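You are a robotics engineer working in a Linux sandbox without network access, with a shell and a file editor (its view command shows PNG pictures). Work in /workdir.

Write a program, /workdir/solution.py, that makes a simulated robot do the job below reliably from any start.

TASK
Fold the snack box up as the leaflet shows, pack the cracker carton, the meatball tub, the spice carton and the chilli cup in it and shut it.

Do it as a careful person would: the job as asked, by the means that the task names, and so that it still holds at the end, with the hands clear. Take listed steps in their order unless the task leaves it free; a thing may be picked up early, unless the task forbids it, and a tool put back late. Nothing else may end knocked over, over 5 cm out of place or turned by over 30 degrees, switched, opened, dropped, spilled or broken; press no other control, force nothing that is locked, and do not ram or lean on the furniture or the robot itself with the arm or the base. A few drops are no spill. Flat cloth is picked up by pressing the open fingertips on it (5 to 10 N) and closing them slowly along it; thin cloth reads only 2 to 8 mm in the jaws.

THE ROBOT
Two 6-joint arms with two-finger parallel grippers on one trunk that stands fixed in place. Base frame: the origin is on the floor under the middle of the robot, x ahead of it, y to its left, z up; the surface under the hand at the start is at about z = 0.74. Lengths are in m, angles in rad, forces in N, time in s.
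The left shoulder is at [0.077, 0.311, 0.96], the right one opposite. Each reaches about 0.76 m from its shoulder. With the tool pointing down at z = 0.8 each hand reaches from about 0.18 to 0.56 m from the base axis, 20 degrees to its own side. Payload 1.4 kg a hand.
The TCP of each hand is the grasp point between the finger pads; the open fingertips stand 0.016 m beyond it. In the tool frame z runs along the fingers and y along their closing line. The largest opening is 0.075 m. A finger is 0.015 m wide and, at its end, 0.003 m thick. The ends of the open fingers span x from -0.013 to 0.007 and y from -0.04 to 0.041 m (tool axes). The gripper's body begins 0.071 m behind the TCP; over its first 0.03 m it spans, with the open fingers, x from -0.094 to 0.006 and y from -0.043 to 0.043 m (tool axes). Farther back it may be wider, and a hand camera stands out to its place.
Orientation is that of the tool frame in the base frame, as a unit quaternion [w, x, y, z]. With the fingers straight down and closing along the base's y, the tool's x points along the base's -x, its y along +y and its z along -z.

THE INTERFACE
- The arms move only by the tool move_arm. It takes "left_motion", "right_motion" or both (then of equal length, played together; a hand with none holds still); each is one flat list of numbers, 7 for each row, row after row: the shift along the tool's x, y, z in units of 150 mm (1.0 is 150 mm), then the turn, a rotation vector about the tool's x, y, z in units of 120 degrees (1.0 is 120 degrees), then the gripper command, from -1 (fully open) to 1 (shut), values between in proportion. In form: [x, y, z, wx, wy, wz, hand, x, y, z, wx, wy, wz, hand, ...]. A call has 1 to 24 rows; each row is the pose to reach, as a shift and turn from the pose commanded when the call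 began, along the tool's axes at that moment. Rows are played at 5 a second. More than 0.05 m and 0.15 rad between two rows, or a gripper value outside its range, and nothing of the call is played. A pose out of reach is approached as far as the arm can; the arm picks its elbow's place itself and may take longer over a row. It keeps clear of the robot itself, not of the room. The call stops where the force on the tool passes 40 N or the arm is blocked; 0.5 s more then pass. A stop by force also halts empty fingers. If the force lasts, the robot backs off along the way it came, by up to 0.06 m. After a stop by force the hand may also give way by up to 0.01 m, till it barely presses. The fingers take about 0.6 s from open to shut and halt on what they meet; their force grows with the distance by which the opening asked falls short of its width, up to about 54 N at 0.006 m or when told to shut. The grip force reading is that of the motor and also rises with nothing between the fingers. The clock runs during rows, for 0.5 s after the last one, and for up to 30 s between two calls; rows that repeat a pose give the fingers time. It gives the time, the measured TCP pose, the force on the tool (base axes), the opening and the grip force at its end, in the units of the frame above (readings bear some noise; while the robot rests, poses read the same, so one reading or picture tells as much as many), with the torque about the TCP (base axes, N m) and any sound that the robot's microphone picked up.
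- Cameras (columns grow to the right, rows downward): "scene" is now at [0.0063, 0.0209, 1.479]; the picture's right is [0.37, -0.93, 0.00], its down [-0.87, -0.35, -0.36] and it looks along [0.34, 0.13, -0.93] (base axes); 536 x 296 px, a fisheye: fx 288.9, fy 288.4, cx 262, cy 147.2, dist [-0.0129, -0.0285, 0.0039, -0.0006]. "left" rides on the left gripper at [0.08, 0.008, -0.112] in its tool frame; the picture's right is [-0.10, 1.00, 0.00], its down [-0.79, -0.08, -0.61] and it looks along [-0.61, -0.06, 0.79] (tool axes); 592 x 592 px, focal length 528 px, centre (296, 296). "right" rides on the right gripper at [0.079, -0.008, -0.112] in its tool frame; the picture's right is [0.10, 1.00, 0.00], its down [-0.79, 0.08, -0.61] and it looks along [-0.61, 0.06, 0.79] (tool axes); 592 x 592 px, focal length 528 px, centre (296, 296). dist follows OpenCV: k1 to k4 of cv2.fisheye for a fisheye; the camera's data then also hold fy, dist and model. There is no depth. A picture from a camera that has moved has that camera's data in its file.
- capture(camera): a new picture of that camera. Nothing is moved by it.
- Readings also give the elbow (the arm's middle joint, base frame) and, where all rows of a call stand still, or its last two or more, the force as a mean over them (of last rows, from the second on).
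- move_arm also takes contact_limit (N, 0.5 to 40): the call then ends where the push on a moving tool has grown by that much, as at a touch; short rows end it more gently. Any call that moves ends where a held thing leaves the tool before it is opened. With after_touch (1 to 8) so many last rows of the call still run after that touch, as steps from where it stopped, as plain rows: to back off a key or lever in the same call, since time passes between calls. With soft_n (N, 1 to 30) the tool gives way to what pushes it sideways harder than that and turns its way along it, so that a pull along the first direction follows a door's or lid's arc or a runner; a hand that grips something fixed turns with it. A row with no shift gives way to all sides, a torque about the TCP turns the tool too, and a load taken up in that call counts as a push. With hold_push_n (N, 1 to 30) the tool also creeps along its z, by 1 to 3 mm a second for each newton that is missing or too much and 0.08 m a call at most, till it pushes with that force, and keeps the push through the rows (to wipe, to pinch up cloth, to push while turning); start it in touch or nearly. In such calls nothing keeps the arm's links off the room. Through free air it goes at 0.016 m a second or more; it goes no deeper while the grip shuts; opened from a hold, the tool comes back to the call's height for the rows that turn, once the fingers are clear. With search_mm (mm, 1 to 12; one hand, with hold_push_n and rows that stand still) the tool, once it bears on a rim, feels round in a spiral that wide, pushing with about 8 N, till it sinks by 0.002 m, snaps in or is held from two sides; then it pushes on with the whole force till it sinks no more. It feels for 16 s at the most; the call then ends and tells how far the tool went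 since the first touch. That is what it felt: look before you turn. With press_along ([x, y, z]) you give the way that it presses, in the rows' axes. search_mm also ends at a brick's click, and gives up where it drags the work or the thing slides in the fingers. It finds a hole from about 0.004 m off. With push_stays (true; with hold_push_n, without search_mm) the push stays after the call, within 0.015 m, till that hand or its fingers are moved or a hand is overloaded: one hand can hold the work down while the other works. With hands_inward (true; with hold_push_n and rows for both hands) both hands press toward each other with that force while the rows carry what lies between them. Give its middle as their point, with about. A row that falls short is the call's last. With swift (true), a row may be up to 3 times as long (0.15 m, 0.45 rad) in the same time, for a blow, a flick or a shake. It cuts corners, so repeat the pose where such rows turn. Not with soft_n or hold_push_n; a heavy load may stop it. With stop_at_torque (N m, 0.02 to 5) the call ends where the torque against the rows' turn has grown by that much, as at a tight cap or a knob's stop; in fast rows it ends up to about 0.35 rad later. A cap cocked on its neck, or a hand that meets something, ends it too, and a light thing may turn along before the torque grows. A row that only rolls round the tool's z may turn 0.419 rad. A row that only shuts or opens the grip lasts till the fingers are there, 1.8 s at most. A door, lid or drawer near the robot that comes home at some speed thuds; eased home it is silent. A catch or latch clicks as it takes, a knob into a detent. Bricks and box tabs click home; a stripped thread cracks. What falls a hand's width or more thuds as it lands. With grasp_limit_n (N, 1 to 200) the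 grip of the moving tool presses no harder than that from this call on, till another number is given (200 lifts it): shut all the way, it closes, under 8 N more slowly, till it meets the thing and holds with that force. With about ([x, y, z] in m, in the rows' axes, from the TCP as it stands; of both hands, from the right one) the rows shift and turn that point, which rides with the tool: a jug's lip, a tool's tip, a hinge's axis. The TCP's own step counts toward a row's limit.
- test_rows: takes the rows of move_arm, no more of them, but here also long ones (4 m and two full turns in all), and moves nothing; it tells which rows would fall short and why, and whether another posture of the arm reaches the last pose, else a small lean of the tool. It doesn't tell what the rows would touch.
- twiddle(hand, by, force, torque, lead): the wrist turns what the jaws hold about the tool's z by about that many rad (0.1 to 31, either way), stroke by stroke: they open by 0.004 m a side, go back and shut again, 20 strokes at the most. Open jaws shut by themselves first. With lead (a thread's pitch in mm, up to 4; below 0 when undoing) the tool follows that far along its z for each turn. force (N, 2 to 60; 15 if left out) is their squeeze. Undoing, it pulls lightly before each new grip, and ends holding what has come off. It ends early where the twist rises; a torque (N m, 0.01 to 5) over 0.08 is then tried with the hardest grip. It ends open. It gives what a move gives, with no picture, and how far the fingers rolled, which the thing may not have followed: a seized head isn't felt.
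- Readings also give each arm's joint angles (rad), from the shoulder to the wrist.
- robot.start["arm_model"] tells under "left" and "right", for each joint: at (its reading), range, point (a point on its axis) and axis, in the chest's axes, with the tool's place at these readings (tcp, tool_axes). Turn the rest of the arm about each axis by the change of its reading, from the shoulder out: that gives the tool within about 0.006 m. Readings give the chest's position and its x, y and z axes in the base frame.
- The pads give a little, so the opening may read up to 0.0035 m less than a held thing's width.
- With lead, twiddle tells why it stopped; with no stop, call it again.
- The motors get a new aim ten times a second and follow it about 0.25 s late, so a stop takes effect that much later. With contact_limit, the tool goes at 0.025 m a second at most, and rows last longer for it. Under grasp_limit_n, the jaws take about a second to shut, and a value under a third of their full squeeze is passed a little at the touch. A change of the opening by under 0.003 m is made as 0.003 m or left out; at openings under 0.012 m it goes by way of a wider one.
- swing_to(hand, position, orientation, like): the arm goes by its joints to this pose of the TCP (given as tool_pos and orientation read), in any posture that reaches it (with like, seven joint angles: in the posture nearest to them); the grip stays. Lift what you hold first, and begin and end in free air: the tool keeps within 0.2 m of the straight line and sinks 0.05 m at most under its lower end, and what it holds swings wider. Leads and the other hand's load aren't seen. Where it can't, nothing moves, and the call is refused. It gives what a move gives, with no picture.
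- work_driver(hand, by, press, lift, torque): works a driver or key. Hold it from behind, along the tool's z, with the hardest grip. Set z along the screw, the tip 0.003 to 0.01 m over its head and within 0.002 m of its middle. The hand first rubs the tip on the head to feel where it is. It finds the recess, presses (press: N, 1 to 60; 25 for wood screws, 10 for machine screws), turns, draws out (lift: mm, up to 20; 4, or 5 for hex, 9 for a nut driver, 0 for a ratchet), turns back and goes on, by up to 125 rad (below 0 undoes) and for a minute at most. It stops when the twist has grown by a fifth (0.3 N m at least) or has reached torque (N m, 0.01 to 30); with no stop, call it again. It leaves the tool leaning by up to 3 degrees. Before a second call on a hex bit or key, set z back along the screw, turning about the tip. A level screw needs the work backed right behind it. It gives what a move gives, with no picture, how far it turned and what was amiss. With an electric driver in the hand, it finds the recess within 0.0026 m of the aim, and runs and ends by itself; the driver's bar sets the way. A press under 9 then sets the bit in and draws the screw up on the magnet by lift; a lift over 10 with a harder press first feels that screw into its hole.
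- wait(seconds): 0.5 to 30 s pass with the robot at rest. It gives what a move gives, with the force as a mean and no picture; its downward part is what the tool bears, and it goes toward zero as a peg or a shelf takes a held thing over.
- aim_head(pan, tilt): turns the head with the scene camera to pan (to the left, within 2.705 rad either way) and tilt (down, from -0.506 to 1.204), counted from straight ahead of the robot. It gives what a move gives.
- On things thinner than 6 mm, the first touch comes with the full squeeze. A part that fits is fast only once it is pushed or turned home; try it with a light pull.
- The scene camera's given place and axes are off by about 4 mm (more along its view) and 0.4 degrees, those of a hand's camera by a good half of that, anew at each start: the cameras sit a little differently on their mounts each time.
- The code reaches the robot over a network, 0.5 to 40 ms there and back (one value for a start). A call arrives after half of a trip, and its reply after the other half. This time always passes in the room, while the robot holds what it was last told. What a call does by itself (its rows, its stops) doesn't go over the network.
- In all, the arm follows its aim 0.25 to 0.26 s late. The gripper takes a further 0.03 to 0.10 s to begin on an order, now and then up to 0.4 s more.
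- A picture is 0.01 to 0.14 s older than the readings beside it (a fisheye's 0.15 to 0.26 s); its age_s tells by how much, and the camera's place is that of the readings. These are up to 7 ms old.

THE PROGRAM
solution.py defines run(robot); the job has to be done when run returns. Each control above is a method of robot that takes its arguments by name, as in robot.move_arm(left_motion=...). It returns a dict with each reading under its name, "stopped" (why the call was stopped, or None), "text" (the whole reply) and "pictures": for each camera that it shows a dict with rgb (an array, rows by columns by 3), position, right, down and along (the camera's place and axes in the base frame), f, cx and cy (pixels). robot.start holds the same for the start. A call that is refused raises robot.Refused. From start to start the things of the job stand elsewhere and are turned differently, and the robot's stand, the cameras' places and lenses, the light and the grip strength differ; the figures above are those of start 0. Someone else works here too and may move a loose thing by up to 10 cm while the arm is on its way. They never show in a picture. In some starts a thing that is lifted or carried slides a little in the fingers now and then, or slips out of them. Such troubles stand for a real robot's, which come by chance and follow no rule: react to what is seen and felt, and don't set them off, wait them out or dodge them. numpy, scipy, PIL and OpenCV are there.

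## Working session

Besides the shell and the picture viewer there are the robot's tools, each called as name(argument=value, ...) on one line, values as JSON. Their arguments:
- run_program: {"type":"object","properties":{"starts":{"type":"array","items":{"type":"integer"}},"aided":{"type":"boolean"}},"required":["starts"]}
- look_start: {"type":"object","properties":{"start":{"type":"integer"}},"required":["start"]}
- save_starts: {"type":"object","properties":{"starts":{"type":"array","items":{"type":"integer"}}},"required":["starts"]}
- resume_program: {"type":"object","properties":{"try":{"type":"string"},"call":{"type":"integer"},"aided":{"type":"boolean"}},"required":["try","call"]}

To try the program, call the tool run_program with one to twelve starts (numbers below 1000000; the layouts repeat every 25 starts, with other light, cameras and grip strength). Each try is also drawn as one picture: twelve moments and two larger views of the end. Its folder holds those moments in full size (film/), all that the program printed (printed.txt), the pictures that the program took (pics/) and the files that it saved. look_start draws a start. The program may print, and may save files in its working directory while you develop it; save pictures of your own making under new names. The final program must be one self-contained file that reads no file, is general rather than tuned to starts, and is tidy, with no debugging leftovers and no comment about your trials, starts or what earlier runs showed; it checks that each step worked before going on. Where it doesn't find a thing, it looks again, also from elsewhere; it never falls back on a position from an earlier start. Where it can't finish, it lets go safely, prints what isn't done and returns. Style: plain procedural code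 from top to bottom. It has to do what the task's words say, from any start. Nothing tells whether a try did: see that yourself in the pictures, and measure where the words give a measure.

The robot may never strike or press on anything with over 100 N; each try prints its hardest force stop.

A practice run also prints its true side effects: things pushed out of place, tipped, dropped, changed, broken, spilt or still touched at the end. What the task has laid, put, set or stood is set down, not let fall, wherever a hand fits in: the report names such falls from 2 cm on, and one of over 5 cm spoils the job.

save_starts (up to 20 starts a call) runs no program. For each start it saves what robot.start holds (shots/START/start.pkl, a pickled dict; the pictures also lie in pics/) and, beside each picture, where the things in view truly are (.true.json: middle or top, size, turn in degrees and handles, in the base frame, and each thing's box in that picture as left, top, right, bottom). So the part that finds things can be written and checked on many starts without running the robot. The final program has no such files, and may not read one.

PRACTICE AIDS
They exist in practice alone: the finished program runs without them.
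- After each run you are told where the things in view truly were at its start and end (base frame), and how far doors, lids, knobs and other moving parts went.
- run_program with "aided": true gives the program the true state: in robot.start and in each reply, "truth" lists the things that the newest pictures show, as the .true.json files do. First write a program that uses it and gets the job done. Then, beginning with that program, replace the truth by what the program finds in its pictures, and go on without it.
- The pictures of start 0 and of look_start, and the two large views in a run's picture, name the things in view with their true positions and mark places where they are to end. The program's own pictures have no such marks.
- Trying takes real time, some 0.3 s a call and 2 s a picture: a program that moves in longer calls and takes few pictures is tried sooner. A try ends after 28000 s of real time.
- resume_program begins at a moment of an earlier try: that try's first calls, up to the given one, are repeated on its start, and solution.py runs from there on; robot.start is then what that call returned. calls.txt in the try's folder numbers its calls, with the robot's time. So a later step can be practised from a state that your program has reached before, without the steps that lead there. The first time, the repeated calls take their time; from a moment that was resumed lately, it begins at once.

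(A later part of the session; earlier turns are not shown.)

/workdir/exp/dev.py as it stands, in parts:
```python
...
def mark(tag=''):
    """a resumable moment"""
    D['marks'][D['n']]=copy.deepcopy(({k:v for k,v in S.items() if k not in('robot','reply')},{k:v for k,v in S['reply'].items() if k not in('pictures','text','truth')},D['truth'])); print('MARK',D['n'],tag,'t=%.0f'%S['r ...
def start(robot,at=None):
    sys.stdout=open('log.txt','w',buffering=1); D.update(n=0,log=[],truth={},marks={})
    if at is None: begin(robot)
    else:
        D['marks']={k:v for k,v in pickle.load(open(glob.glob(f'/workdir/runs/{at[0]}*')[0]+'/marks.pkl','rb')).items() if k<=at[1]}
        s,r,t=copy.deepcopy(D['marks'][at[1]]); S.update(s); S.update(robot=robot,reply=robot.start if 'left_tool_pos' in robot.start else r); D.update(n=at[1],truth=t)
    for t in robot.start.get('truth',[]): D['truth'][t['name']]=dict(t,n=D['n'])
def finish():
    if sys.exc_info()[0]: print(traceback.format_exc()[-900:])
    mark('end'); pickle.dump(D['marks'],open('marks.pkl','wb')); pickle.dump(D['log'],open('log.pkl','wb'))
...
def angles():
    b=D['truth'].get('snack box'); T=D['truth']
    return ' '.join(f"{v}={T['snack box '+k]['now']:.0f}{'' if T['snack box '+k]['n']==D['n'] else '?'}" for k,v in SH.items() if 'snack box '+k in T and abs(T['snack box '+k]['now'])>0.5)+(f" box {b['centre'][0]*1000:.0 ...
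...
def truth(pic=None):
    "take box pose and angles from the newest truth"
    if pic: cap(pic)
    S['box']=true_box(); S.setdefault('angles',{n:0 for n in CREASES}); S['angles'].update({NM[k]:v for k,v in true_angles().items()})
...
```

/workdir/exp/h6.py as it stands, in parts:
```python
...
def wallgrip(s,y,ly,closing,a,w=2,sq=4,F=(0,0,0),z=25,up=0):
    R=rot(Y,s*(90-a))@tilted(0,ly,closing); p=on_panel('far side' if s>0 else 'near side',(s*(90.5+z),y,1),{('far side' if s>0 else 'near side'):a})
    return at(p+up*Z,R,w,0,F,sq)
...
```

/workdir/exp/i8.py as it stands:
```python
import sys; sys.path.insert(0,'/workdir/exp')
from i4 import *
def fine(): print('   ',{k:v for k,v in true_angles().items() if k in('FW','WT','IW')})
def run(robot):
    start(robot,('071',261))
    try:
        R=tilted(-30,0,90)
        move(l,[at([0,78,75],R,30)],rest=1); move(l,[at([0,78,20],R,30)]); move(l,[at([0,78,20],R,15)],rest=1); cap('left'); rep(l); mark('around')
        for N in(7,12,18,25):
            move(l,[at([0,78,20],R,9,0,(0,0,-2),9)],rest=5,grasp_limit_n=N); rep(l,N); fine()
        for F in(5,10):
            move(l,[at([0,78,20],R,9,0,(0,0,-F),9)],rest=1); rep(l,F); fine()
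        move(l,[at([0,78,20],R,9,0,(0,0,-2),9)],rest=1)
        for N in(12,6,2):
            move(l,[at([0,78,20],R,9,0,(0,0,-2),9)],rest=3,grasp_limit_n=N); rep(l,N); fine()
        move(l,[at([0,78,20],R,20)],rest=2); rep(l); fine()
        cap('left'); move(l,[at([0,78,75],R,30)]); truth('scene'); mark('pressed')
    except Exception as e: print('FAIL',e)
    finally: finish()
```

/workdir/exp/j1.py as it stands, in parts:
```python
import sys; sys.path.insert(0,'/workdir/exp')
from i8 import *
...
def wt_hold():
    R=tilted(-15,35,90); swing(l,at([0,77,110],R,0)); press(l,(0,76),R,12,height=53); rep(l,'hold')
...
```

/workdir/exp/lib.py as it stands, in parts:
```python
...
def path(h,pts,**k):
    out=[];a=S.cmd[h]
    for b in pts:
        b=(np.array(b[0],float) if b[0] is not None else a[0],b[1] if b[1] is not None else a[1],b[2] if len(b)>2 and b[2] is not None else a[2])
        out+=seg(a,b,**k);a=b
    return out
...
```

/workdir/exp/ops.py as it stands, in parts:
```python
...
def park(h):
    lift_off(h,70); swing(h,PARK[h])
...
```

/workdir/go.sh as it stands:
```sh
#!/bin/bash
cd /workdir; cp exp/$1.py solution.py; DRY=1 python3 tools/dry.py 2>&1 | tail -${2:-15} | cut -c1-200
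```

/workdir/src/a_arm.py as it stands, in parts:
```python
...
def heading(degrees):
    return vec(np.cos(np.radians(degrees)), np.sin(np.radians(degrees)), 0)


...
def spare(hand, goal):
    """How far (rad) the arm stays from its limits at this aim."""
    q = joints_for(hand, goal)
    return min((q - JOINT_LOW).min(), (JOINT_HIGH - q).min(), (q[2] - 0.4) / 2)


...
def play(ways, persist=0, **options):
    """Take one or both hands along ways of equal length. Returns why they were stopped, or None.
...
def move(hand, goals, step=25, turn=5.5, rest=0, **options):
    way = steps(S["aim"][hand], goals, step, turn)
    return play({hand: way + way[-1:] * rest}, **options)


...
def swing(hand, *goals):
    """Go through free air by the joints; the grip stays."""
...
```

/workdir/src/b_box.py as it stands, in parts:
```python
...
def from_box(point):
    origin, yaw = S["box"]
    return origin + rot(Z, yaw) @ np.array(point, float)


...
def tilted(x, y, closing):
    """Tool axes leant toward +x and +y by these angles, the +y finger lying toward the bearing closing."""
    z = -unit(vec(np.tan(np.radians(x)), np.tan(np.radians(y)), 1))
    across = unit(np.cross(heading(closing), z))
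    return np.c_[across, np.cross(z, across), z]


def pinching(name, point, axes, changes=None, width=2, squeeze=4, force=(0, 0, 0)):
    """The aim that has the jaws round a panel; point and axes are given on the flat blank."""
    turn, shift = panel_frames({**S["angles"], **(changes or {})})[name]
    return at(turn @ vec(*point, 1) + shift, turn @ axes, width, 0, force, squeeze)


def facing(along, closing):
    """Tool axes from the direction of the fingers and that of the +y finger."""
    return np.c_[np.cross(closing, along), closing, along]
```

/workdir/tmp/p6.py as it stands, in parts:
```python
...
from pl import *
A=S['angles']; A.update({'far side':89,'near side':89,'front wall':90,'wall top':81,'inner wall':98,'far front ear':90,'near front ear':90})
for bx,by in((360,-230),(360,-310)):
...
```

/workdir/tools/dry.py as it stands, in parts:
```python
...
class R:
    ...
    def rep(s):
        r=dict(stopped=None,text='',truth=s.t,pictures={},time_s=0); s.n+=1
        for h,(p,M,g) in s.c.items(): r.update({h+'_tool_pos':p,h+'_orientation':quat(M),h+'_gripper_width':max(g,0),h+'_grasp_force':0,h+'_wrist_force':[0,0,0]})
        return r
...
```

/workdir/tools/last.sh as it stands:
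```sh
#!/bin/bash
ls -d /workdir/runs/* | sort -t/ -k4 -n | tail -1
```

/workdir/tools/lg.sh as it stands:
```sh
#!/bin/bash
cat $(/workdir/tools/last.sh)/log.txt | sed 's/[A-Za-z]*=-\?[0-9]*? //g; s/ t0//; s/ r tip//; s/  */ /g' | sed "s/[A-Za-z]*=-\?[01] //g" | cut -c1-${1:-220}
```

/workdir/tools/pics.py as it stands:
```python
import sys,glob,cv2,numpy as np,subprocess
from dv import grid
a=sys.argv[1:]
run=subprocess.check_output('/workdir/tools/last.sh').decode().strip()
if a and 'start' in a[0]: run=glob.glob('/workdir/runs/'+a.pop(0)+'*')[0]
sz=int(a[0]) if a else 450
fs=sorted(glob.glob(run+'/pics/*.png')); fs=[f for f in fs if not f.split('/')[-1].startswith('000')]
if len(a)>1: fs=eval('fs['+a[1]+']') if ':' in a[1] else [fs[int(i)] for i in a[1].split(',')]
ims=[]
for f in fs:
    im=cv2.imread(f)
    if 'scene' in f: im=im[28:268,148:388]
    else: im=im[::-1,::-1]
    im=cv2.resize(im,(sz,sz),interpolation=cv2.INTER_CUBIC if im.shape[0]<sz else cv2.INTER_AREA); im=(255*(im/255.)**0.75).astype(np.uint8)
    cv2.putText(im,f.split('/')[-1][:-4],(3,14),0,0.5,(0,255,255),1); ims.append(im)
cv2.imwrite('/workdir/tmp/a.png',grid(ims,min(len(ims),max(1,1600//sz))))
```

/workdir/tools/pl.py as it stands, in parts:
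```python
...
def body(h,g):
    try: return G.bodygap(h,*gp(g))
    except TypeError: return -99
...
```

```bash
cd /workdir; tools/lg.sh | sed 's/S[nf]=8[89] //g; s/FW=90 //; s/WT=81 //; s/IW=98 //; s/Ef[nf]=90 //g'; cd tools; python3 pics.py 320
```

```text
299 hold l tip [-3.4 79.3 50.3] F [ 0.3 -0.7 -12.1] w 0.0 39.8 | box 358 -230 1 y0 t1
301 pinch [ 92.5 -122.1 31.9] F [-0.2 0.3 0.4] w 2.4 32.6 | box 358 -230 1 y0 t1
302 50 [ 60. -106.4 32. ] F [ 0. 0.1 -0.2] w 2.2 33.0 | Ebf=50 box 358 -230 2 y0 t1
303 100 [ 50.5 -71.8 32.1] F [-0.1 0.1 0.4] w 2.2 32.7 | Ebf=100 box 358 -230 1 y0 t1
304 150 [ 71.3 -42.8 31.3] F [-0.2 0.2 0.5] w 2.2 32.6 | Ebf=150 box 358 -230 1 y0
305 back [ 50.5 -83.3 31.2] F [-0. 0.1 -0.1] w 2.2 32.6 | Ebf=83 box 358 -230 1 y0
rest Ebf=76 box 358 -229 1 y0
311 pinch [ -93. -120.1 30.8] F [ 0.2 -0.1 -0.3] w 2.5 27.6 | Ebf=76 box 358 -229 1 y0
312 50 [ -60.9 -105.3 31.6] F [ 0.2 -0.1 0.3] w 2.2 32.2 | Ebn=49 Ebf=76 box 358 -229 1 y0
313 100 [-50.8 -71. 32.1] F [-0. 0.2 0.9] w 2.2 32.4 | Ebn=99 Ebf=76 box 358 -229 1 y0
314 150 [-69.8 -41.3 31.7] F [-0.1 0.1 -0.2] w 2.2 32.4 | Ebn=149 Ebf=76 box 358 -229 1 y0
315 back [-50.4 -83.2 31.7] F [0.1 0. 0.4] w 2.2 32.2 | Ebn=83 Ebf=76 box 358 -229 1 y0
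rest Ebn=76 Ebf=76 box 358 -229 1 y0
MARK 321 back ears t=457
324 pinch [ 91.3 -45.5 26.7] F [ 0.3 -0.1 -0.5] w 2.1 52.8 | Ebn=76 Ebf=76 box 358 -230 1 y0
326 30 [ 92.4 -63.7 49.8] F [ 0.9 1. -6.5] w 2.2 51.8 | Ebn=77 Ebf=77 BW=18 L=10 box 358 -241 48 y0 t28
328 60 [ 93.4 -90.6 68.4] F [ 3.3 5. -14.3] w 2.2 51.9 | Ebn=80 Ebf=80 WT=75 IW=104 BW=27 L=30 box 359 -273 93 y-1 t57
330 90 [ 91.2 -111.7 40. ] F [ 0.3 1.6 -5.5] w 1.9 52.2 | Ebn=89 Ebf=89 WT=75 IW=104 BW=87 L=8 box 358 -311 82 y-1 t87
332 back [ 91.6 -44.7 30.5] F [ 0.2 -0.5 -0.6] w 1.9 51.7 | Ebn=82 Ebf=84 WT=75 IW=104 BW=30 L=8 box 359 -232 3 y0 t2
rest Ebn=81 Ebf=83 WT=75 IW=104 BW=27 L=8 box 359 -232 0 y0
MARK 334 bw t=480
MARK 334 end t=480
```

```bash
cd /workdir
cat > tmp/p8.py <<'EOF'
import sys; sys.path.insert(0,'/workdir/tools')
from pl import *
A=S['angles']; A.update({'far side':89,'near side':89})
def ok(g): 
    s=spare('right',g)
    return s if s<0.03 else min(s,body('right',g)/100)
for bx,by in((360,-200),(360,-290)):
  S['box']=(vec(bx,by,740),0); print(bx,by)
  for end,s in ENDS.items():
    for psi in(0,20,40,60,90):
      for flip in(1,-1):
        T=np.array([[ok(pinching(end+' wing',(s*115,-252),facing(heading(90+s*psi),flip*Z),{end+' wing':a,'back wall':bw,'lid':3})) for a in range(0,151,15)] for bw in(35,55,75,88)])
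        if (T.max(0)>0.05).sum()>5: print(end,psi,flip,' | '.join(''.join('#' if v>0.15 else '+' if v>0.05 else '.' for v in r) for r in T))
  for psi in(0,15,30,45):
    T=np.array([[ok(pinching('flap',(0,-310),facing(heading(90-psi),Z),{'flap':a,'back wall':bw,'lid':3})) for a in range(0,151,15)] for bw in(20,35,55)])
    print('flap',psi,' | '.join(''.join('#' if v>0.15 else '+' if v>0.05 else '.' for v in r) for r in T))
EOF
python3 tmp/p8.py
```

```text
360 -200
far 0 1 ........... | ....++#.... | +++#####... | +++######..
far 0 -1 ........... | ...###+++++ | ....####### | .....######
far 20 -1 ......+#### | .....###### | .....###### | ......#####
far 40 -1 .....+##### | .....+##### | ......##### | .......####
far 60 -1 .....+##### | ......##### | .......#### | .......+###
far 90 -1 .....+##### | ......+###+ | ........### | ...........
near 0 1 +++++++++++ | ########### | #########.. | ########...
near 0 -1 +.......... | .......#### | .....###### | ...+#######
near 20 1 #########+. | ##########+ | ++######... | +#####+....
near 20 -1 ........+.. | ......####+ | ....####### | ..+#######+
near 40 1 .########+. | #..+#####+. | ...####.... | ..###......
near 40 -1 ......+##.. | .....####+. | ...#####+.. | ..#####+...
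near 60 1 ....#####.. | ....####+.. | ..+##...... | ..##.......
near 60 -1 .....+###.. | ....####+.. | ...####+... | ....++.....
flap 0 ...#######+ | ..#######.. | .+#####....
flap 15 ..########+ | .########+. | ########...
flap 30 .#########. | #########+. | ########+..
flap 45 ########+.. | ########+.. | ########...
360 -290
far 0 1 ........... | ........... | ...++##.... | ++######...
far 0 -1 ........... | ........... | ...+####### | ....#######
far 20 -1 ........... | ......+#### | .....###### | .....######
far 40 -1 ......+#### | .....+##### | .....+##### | ......#####
far 60 -1 ......##### | .....+##### | ......##### | .......####
far 90 -1 .....###### | ......##### | .......###+ | ...........
near 0 1 ........... | +++++++++++ | ##########+ | #########+.
near 0 -1 ........... | +.......+++ | ......+#### | .....######
near 20 1 .++###++... | #########+. | #########+. | #++#####...
near 20 -1 +.......... | #......##+. | .....+##### | ....#######
near 40 1 +#######+.. | #########.. | #+..####+.. | +..+###....
near 40 -1 #.......+.. | #.....###+. | #...+####+. | ....####+..
near 60 1 #.#######.. | .##+#####.. | #...###.... | +..+#+.....
near 90 1 ...+#####.. | ....+###... | ........... | ...........
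flap 0 ....####### | ...######+. | ..######...
flap 15 ...#######. | ..########. | .#######+..
flap 30 ..########. | .########.. | ########...
flap 45 .########.. | ########+.. | #######+...
```

```bash
cd /workdir; cat > tmp/p8.py <<'EOF'
import sys; sys.path.insert(0,'/workdir/tools')
from pl import *
A=S['angles']; A.update({'far side':89,'near side':89})
def ok(g): 
    s=spare('right',g)
    return s if s<0.03 else min(s,body('right',g)/100)
for bx,by,yaw in((360,-200,0),(360,-280,0),(400,-180,-20),(400,-260,-20),(420,-160,-35),(420,-240,-35)):
  S['box']=(vec(bx,by,740),yaw); print(bx,by,yaw)
  for end,s in ENDS.items():
    for psi in(-20,0,20):
      for flip in(1,):
        T=np.array([[ok(pinching(end+' wing',(s*118,-252),facing(heading(90+s*psi),flip*Z),{end+' wing':a,'back wall':bw,'lid':lid})) for a in range(0,151,15)] for bw,lid in((35,3),(50,10),(60,20),(70,30))])
        if (T.max(0)>0.05).sum()>5: print(end,psi,flip,' | '.join(''.join('#' if v>0.15 else '+' if v>0.05 else '.' for v in r) for r in T))
EOF
python3 tmp/p8.py
```

```text
360 -200 0
far -20 1 #+......... | #####+..... | #######.... | ########+..
far 0 1 ........... | ....++#.... | ++######... | +++######..
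near -20 1 .........+# | ++..+++#### | ##########. | ########...
near 0 1 +++++++++++ | ########### | #########.. | #######....
near 20 1 #########+. | ##########+ | ++######... | +#####.....
360 -280 0
far -20 1 ........... | ###........ | ######+.... | ########...
far 0 1 ........... | ........... | ..++###.... | +#######+..
near -20 1 ........... | ........+## | #++++###### | ##########.
near 0 1 ........... | ########### | ##########+ | ########+..
near 20 1 .+####++... | #########++ | #########+. | +.#####+...
400 -180 -20
far -20 1 #####...... | #######.... | ########+.. | #########+.
far 0 1 +#####+.... | ########... | #########+. | .....++###+
far 20 1 ....+###... | ....+####.. | ......####. | ........###
near -20 1 ###+....... | #########+. | ########... | +#####.....
near 0 1 ##+.++.+..+ | +########.. | #######.... | #####......
near 20 1 +..+####### | ..######... | ######..... | ####.......
400 -260 -20
far -20 1 ###........ | ######+.... | ########... | #########..
far 0 1 ........... | .+++###+... | ++######+.. | ....++####.
near -20 1 ........+.. | #+++######+ | #########.. | #######+...
near 0 1 ########### | ##########. | ########... | ######+....
near 20 1 ##########+ | #+#######+. | .######.... | #####......
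420 -160 -35
far -20 1 ######+.... | ########+.. | ##########. | #########+.
far 0 1 ########... | #########+. | ##########+ | .......++##
far 20 1 .+#######+. | +++#######+ | ......+#### | .........+#
near -20 1 ........... | #######.... | #####+..... | ####+......
near 0 1 ........... | ######+.... | #####...... | ####.......
near 20 1 .......+++. | #####...... | ###+....... | ###........
420 -240 -35
far -20 1 ######..... | #######+... | #########.. | #########+.
far 0 1 #######.... | ########+.. | ##########. | ......+####
far 20 1 ....####+.. | ....+####+. | ......####+ | ........+##
near -20 1 #+......... | #######+#.. | #######.... | +####+.....
near 0 1 ........... | .+######+.. | ######..... | #####......
near 20 1 ....++##+++ | .+#####+... | #####...... | ####.......
```

```bash
cd /workdir; cat > exp/j2.py <<'EOF'
import sys; sys.path.insert(0,'/workdir/exp')
from j1 import *
def sandwich(s,t=-1,top=170,r=33):
    name=('far' if s>0 else 'near')+(' back ear' if t<0 else ' front ear'); a0=S['angles'][name]
    def G(a,extra=0,z=30,F=0):
        half=np.radians(180-a)/2; b=vec(-s*np.sin(half),-t*np.cos(half),0); c=vec(s*np.cos(half),-t*np.sin(half),0)
        d=r*np.cos(half)**0.5-6*np.sin(half); w=2*(d+7)*np.tan(half)+2.5/np.cos(half)
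        d=min(d,(68-2.5/np.cos(half))/2/np.tan(half)-7); w=2*(d+7)*np.tan(half)+2.5/np.cos(half)
        return at(vec(s*91.5,t*78.2,z)+d*b,facing(-Z,c),min(74,w+extra),0,F*b)
    swing(h,G(a0,8,80))
    if not S['aim'][l]['force'].any(): wt_hold()
    move(h,[G(a0,8,75)],rest=2,grasp_limit_n=40); move(h,[G(a0,8)]); rep(h,'in')
    for a1 in(100,125,150,top):
        play({h:[G(a,0,30,2 if a<115 else 0) for a in np.linspace(a0,a1,5)[1:]]},persist=2); rep(h,a1); a0=a1
    play({h:[G(a) for a in(150,130,110,95)]+[G(85,8),G(85,8)]},persist=2); move(h,[G(85,8,80)]); cap(h); print('rest',angles())
def bw_up(s=1,first=40,top=90,to=None):
    g=wallgrip(s,-45,first,0,89,z=27,w=25,sq=0); swing(h,dict(g,tip=g['tip']-60*g['axes'][:,2])); move(h,[g])
    g=wallgrip(s,-45,first,0,89,z=27); move(h,[g],rest=3,grasp_limit_n=55); rep(h,'pinch')
    piv=from_box([0,-81.5,1]); ax=rot(Z,S['box'][1])@X
    P=lambda a:dict(g,tip=piv+rot(ax,a)@(g['tip']-piv),axes=rot(ax,a)@g['axes'],force=-Z*min(5,a/12))
    for a0,a in((0,30),(30,60),(60,top)):
        move(h,[P(b) for b in np.linspace(a0,a,6)[1:]]); cap('scene'); rep(h,a)
    move(h,[P(b) for b in np.linspace(top,55,6)[1:]]+[dict(P(b),force=0*Z) for b in np.linspace(50,0,8)]); rep(h,'back')
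    if to: S['box']=to; g=wallgrip(s,-45,first,0,89,z=27); move(h,[g],step=12,turn=3)
    g=dict(g,width=25,squeeze=0); move(h,[g,g,dict(g,tip=g['tip']-60*g['axes'][:,2])]); truth('scene'); print('rest',angles()); mark('bw')
def run(robot):
    start(robot,('075',321))
    try:
        sandwich(-1); sandwich(1); park(l); truth('scene'); mark('flat ears'); bw_up(first=37,to=(vec(390,-200,740),-18))
    except Exception as e: print('FAIL',e)
    finally: finish()
EOF
./go.sh j2 12; cat > tools/l2.sh <<'EOF'
#!/bin/bash
/workdir/tools/lg.sh | sed 's/S[nf]=8[89] //g; s/FW=90 //; s/WT=81 //; s/IW=98 //; s/Ef[nf]=90 //g'
EOF
chmod +x tools/l2.sh
```

```text
call 333 ['run:29', 'sandwich:15', 'move:282'] true gap 19
call 335 ['run:29', 'sandwich:10', 'swing:320'] true gap 17
call 359 ['run:29', 'bw_up:24'] row 2 right unreachable [ 0.5 -0.3  0.8] q=[0.3 0.8 1.5 1.1 2.2 2.1] .. row 5 right unreachable [ 0.5 -0.3  0.8] q=[0.2 0.9 1.3 1.2 2.1 2.2]
call 360 ['run:29', 'bw_up:25'] row 0 right unreachable [ 0.5 -0.3  0.8] q=[0.2 0.9 1.4 1.2 2.1 2.2] .. row 4 right unreachable [ 0.5 -0.2  0.8] q=[0.3 0.9 1.1 1.5 2.1 2.3]
```

```bash
cd /workdir; ls; ls exp src tools; cat go.sh; cat exp/j2.py; cat exp/j1.py
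```

```text
exp
go.sh
pics
runs
shots
solution.py
src
start0
tmp
tools
exp:
__pycache__
dev.py
e1.py
e10.py
e11.py
e12.py
e2.py
e3.py
e4.py
e5.py
e6.py
e7.py
e8.py
e9.py
f1.py
f2.py
f3.py
g1.py
g2.py
g3.py
g4.py
g5.py
g6.py
g7.py
g8.py
h1.py
h2.py
h3.py
h4.py
h5.py
h6.py
h7.py
h8.py
h9.py
i1.py
i2.py
i3.py
i4.py
i5.py
i6.py
i7.py
i8.py
i9.py
j1.py
j2.py
lib.py
ops.py

src:
a_arm.py
b_box.py
d_fold.py

tools:
__pycache__
ba.py
bodyfit.py
cal1.py
cal2.py
cal3.py
cal5.py
cal6.py
cal7.py
crop.py
dry.py
dv.py
edgefit.py
fixv.py
flatfit.py
geom.py
guard.py
guardfit.py
hl.py
kin.py
kin0.py
l2.sh
last.sh
lay2.py
layouts.py
lg.sh
mkcal.py
ov.py
pics.py
pl.py
stiff.py
t.py
tips.py
#!/bin/bash
cd /workdir; cp exp/$1.py solution.py; DRY=1 python3 tools/dry.py 2>&1 | tail -${2:-15} | cut -c1-200
import sys; sys.path.insert(0,'/workdir/exp')
from j1 import *
def sandwich(s,t=-1,top=170,r=33):
    name=('far' if s>0 else 'near')+(' back ear' if t<0 else ' front ear'); a0=S['angles'][name]
    def G(a,extra=0,z=30,F=0):
        half=np.radians(180-a)/2; b=vec(-s*np.sin(half),-t*np.cos(half),0); c=vec(s*np.cos(half),-t*np.sin(half),0)
        d=r*np.cos(half)**0.5-6*np.sin(half); w=2*(d+7)*np.tan(half)+2.5/np.cos(half)
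        d=min(d,(68-2.5/np.cos(half))/2/np.tan(half)-7); w=2*(d+7)*np.tan(half)+2.5/np.cos(half)
        return at(vec(s*91.5,t*78.2,z)+d*b,facing(-Z,c),min(74,w+extra),0,F*b)
    swing(h,G(a0,8,80))
    if not S['aim'][l]['force'].any(): wt_hold()
    move(h,[G(a0,8,75)],rest=2,grasp_limit_n=40); move(h,[G(a0,8)]); rep(h,'in')
    for a1 in(100,125,150,top):
        play({h:[G(a,0,30,2 if a<115 else 0) for a in np.linspace(a0,a1,5)[1:]]},persist=2); rep(h,a1); a0=a1
    play({h:[G(a) for a in(150,130,110,95)]+[G(85,8),G(85,8)]},persist=2); move(h,[G(85,8,80)]); cap(h); print('rest',angles())
def bw_up(s=1,first=40,top=90,to=None):
    g=wallgrip(s,-45,first,0,89,z=27,w=25,sq=0); swing(h,dict(g,tip=g['tip']-60*g['axes'][:,2])); move(h,[g])
    g=wallgrip(s,-45,first,0,89,z=27); move(h,[g],rest=3,grasp_limit_n=55); rep(h,'pinch')
    piv=from_box([0,-81.5,1]); ax=rot(Z,S['box'][1])@X
    P=lambda a:dict(g,tip=piv+rot(ax,a)@(g['tip']-piv),axes=rot(ax,a)@g['axes'],force=-Z*min(5,a/12))
    for a0,a in((0,30),(30,60),(60,top)):
        move(h,[P(b) for b in np.linspace(a0,a,6)[1:]]); cap('scene'); rep(h,a)
    move(h,[P(b) for b in np.linspace(top,55,6)[1:]]+[dict(P(b),force=0*Z) for b in np.linspace(50,0,8)]); rep(h,'back')
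    if to: S['box']=to; g=wallgrip(s,-45,first,0,89,z=27); move(h,[g],step=12,turn=3)
    g=dict(g,width=25,squeeze=0); move(h,[g,g,dict(g,tip=g['tip']-60*g['axes'][:,2])]); truth('scene'); print('rest',angles()); mark('bw')
def run(robot):
    start(robot,('075',321))
    try:
        sandwich(-1); sandwich(1); park(l); truth('scene'); mark('flat ears'); bw_up(first=37,to=(vec(390,-200,740),-18))
    except Exception as e: print('FAIL',e)
    finally: finish()
import sys; sys.path.insert(0,'/workdir/exp')
from i8 import *
def turn_panel(name,point,axes,top,chg={},back=None,out=36,hold=None,N=35):
    G=lambda a,w=2,sq=4,c=chg,o=0:pinching(name,vec(*point)-o*axes[:2,2],axes,{**c,name:a},w,sq)
    a0=max(0,S['angles'][name])
    swing(h,G(a0,30,0,{},out+15)); 
    if hold: hold()
    move(h,[G(a0,30,0,{},out),G(a0,30,0,{})],step=20)
    move(h,[G(a0,2,4,{})],rest=2,grasp_limit_n=N); rep(h,'pinch')
    for a in np.linspace(a0,top,4)[1:]:
        move(h,[G(b) for b in np.linspace(a0,a,6)[1:]],turn=8); rep(h,'%.0f'%a); a0=a
    back=back or 0.5*top+8
    move(h,[G(b) for b in np.linspace(a0,back,8)[1:]],turn=8); rep(h,'back')
    move(h,[G(back,25,0),G(back,25,0),G(back,25,0,chg,out)],step=20)
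def wt_hold():
    R=tilted(-15,35,90); swing(l,at([0,77,110],R,0)); press(l,(0,76),R,12,height=53); rep(l,'hold')
def back_ears():
    for end,s in ENDS.items():
        turn_panel(end+' back ear',(s*122,-121),facing(-s*X,Z),150,hold=wt_hold if s>0 else None); cap(h); print('rest',angles())
        move(h,[dict(S['aim'][h],tip=S['aim'][h]['tip']+20*Z)])
    park(l); truth('scene'); mark('back ears')
L=lambda **k:wallgrip(-1,45,40,0,89,z=32,**k)
def bw_up(s=1,first=40,top=90):
    g=wallgrip(s,-45,first,0,89,z=27,w=25,sq=0); swing(h,dict(g,tip=g['tip']-60*g['axes'][:,2])); move(h,[g])
    g=wallgrip(s,-45,first,0,89,z=27); move(h,[g],rest=3,grasp_limit_n=55); rep(h,'pinch')
    piv=from_box([0,-81.5,1]); ax=rot(Z,S['box'][1])@X
    P=lambda a:dict(g,tip=piv+rot(ax,a)@(g['tip']-piv),axes=rot(ax,a)@g['axes'],force=-Z*min(5,a/12))
    for a0,a in((0,30),(30,60),(60,top)):
        move(h,[P(b) for b in np.linspace(a0,a,6)[1:]]); cap('scene'); rep(h,a)
    move(h,[P(b) for b in np.linspace(top,55,6)[1:]]+[dict(P(b),force=0*Z) for b in np.linspace(50,0,8)]); rep(h,'back')
    g=dict(g,width=25,squeeze=0); move(h,[g,g,dict(g,tip=g['tip']-60*g['axes'][:,2])]); truth('scene'); print('rest',angles()); mark('bw')
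def run(robot):
    start(robot,('074',292))
    try:
        move(h,[dict(S['aim'][h],tip=S['aim'][h]['tip']+30*Z,width=30)]); park(l)
        back_ears(); bw_up()
    except Exception as e: print('FAIL',e)
    finally: finish()
```

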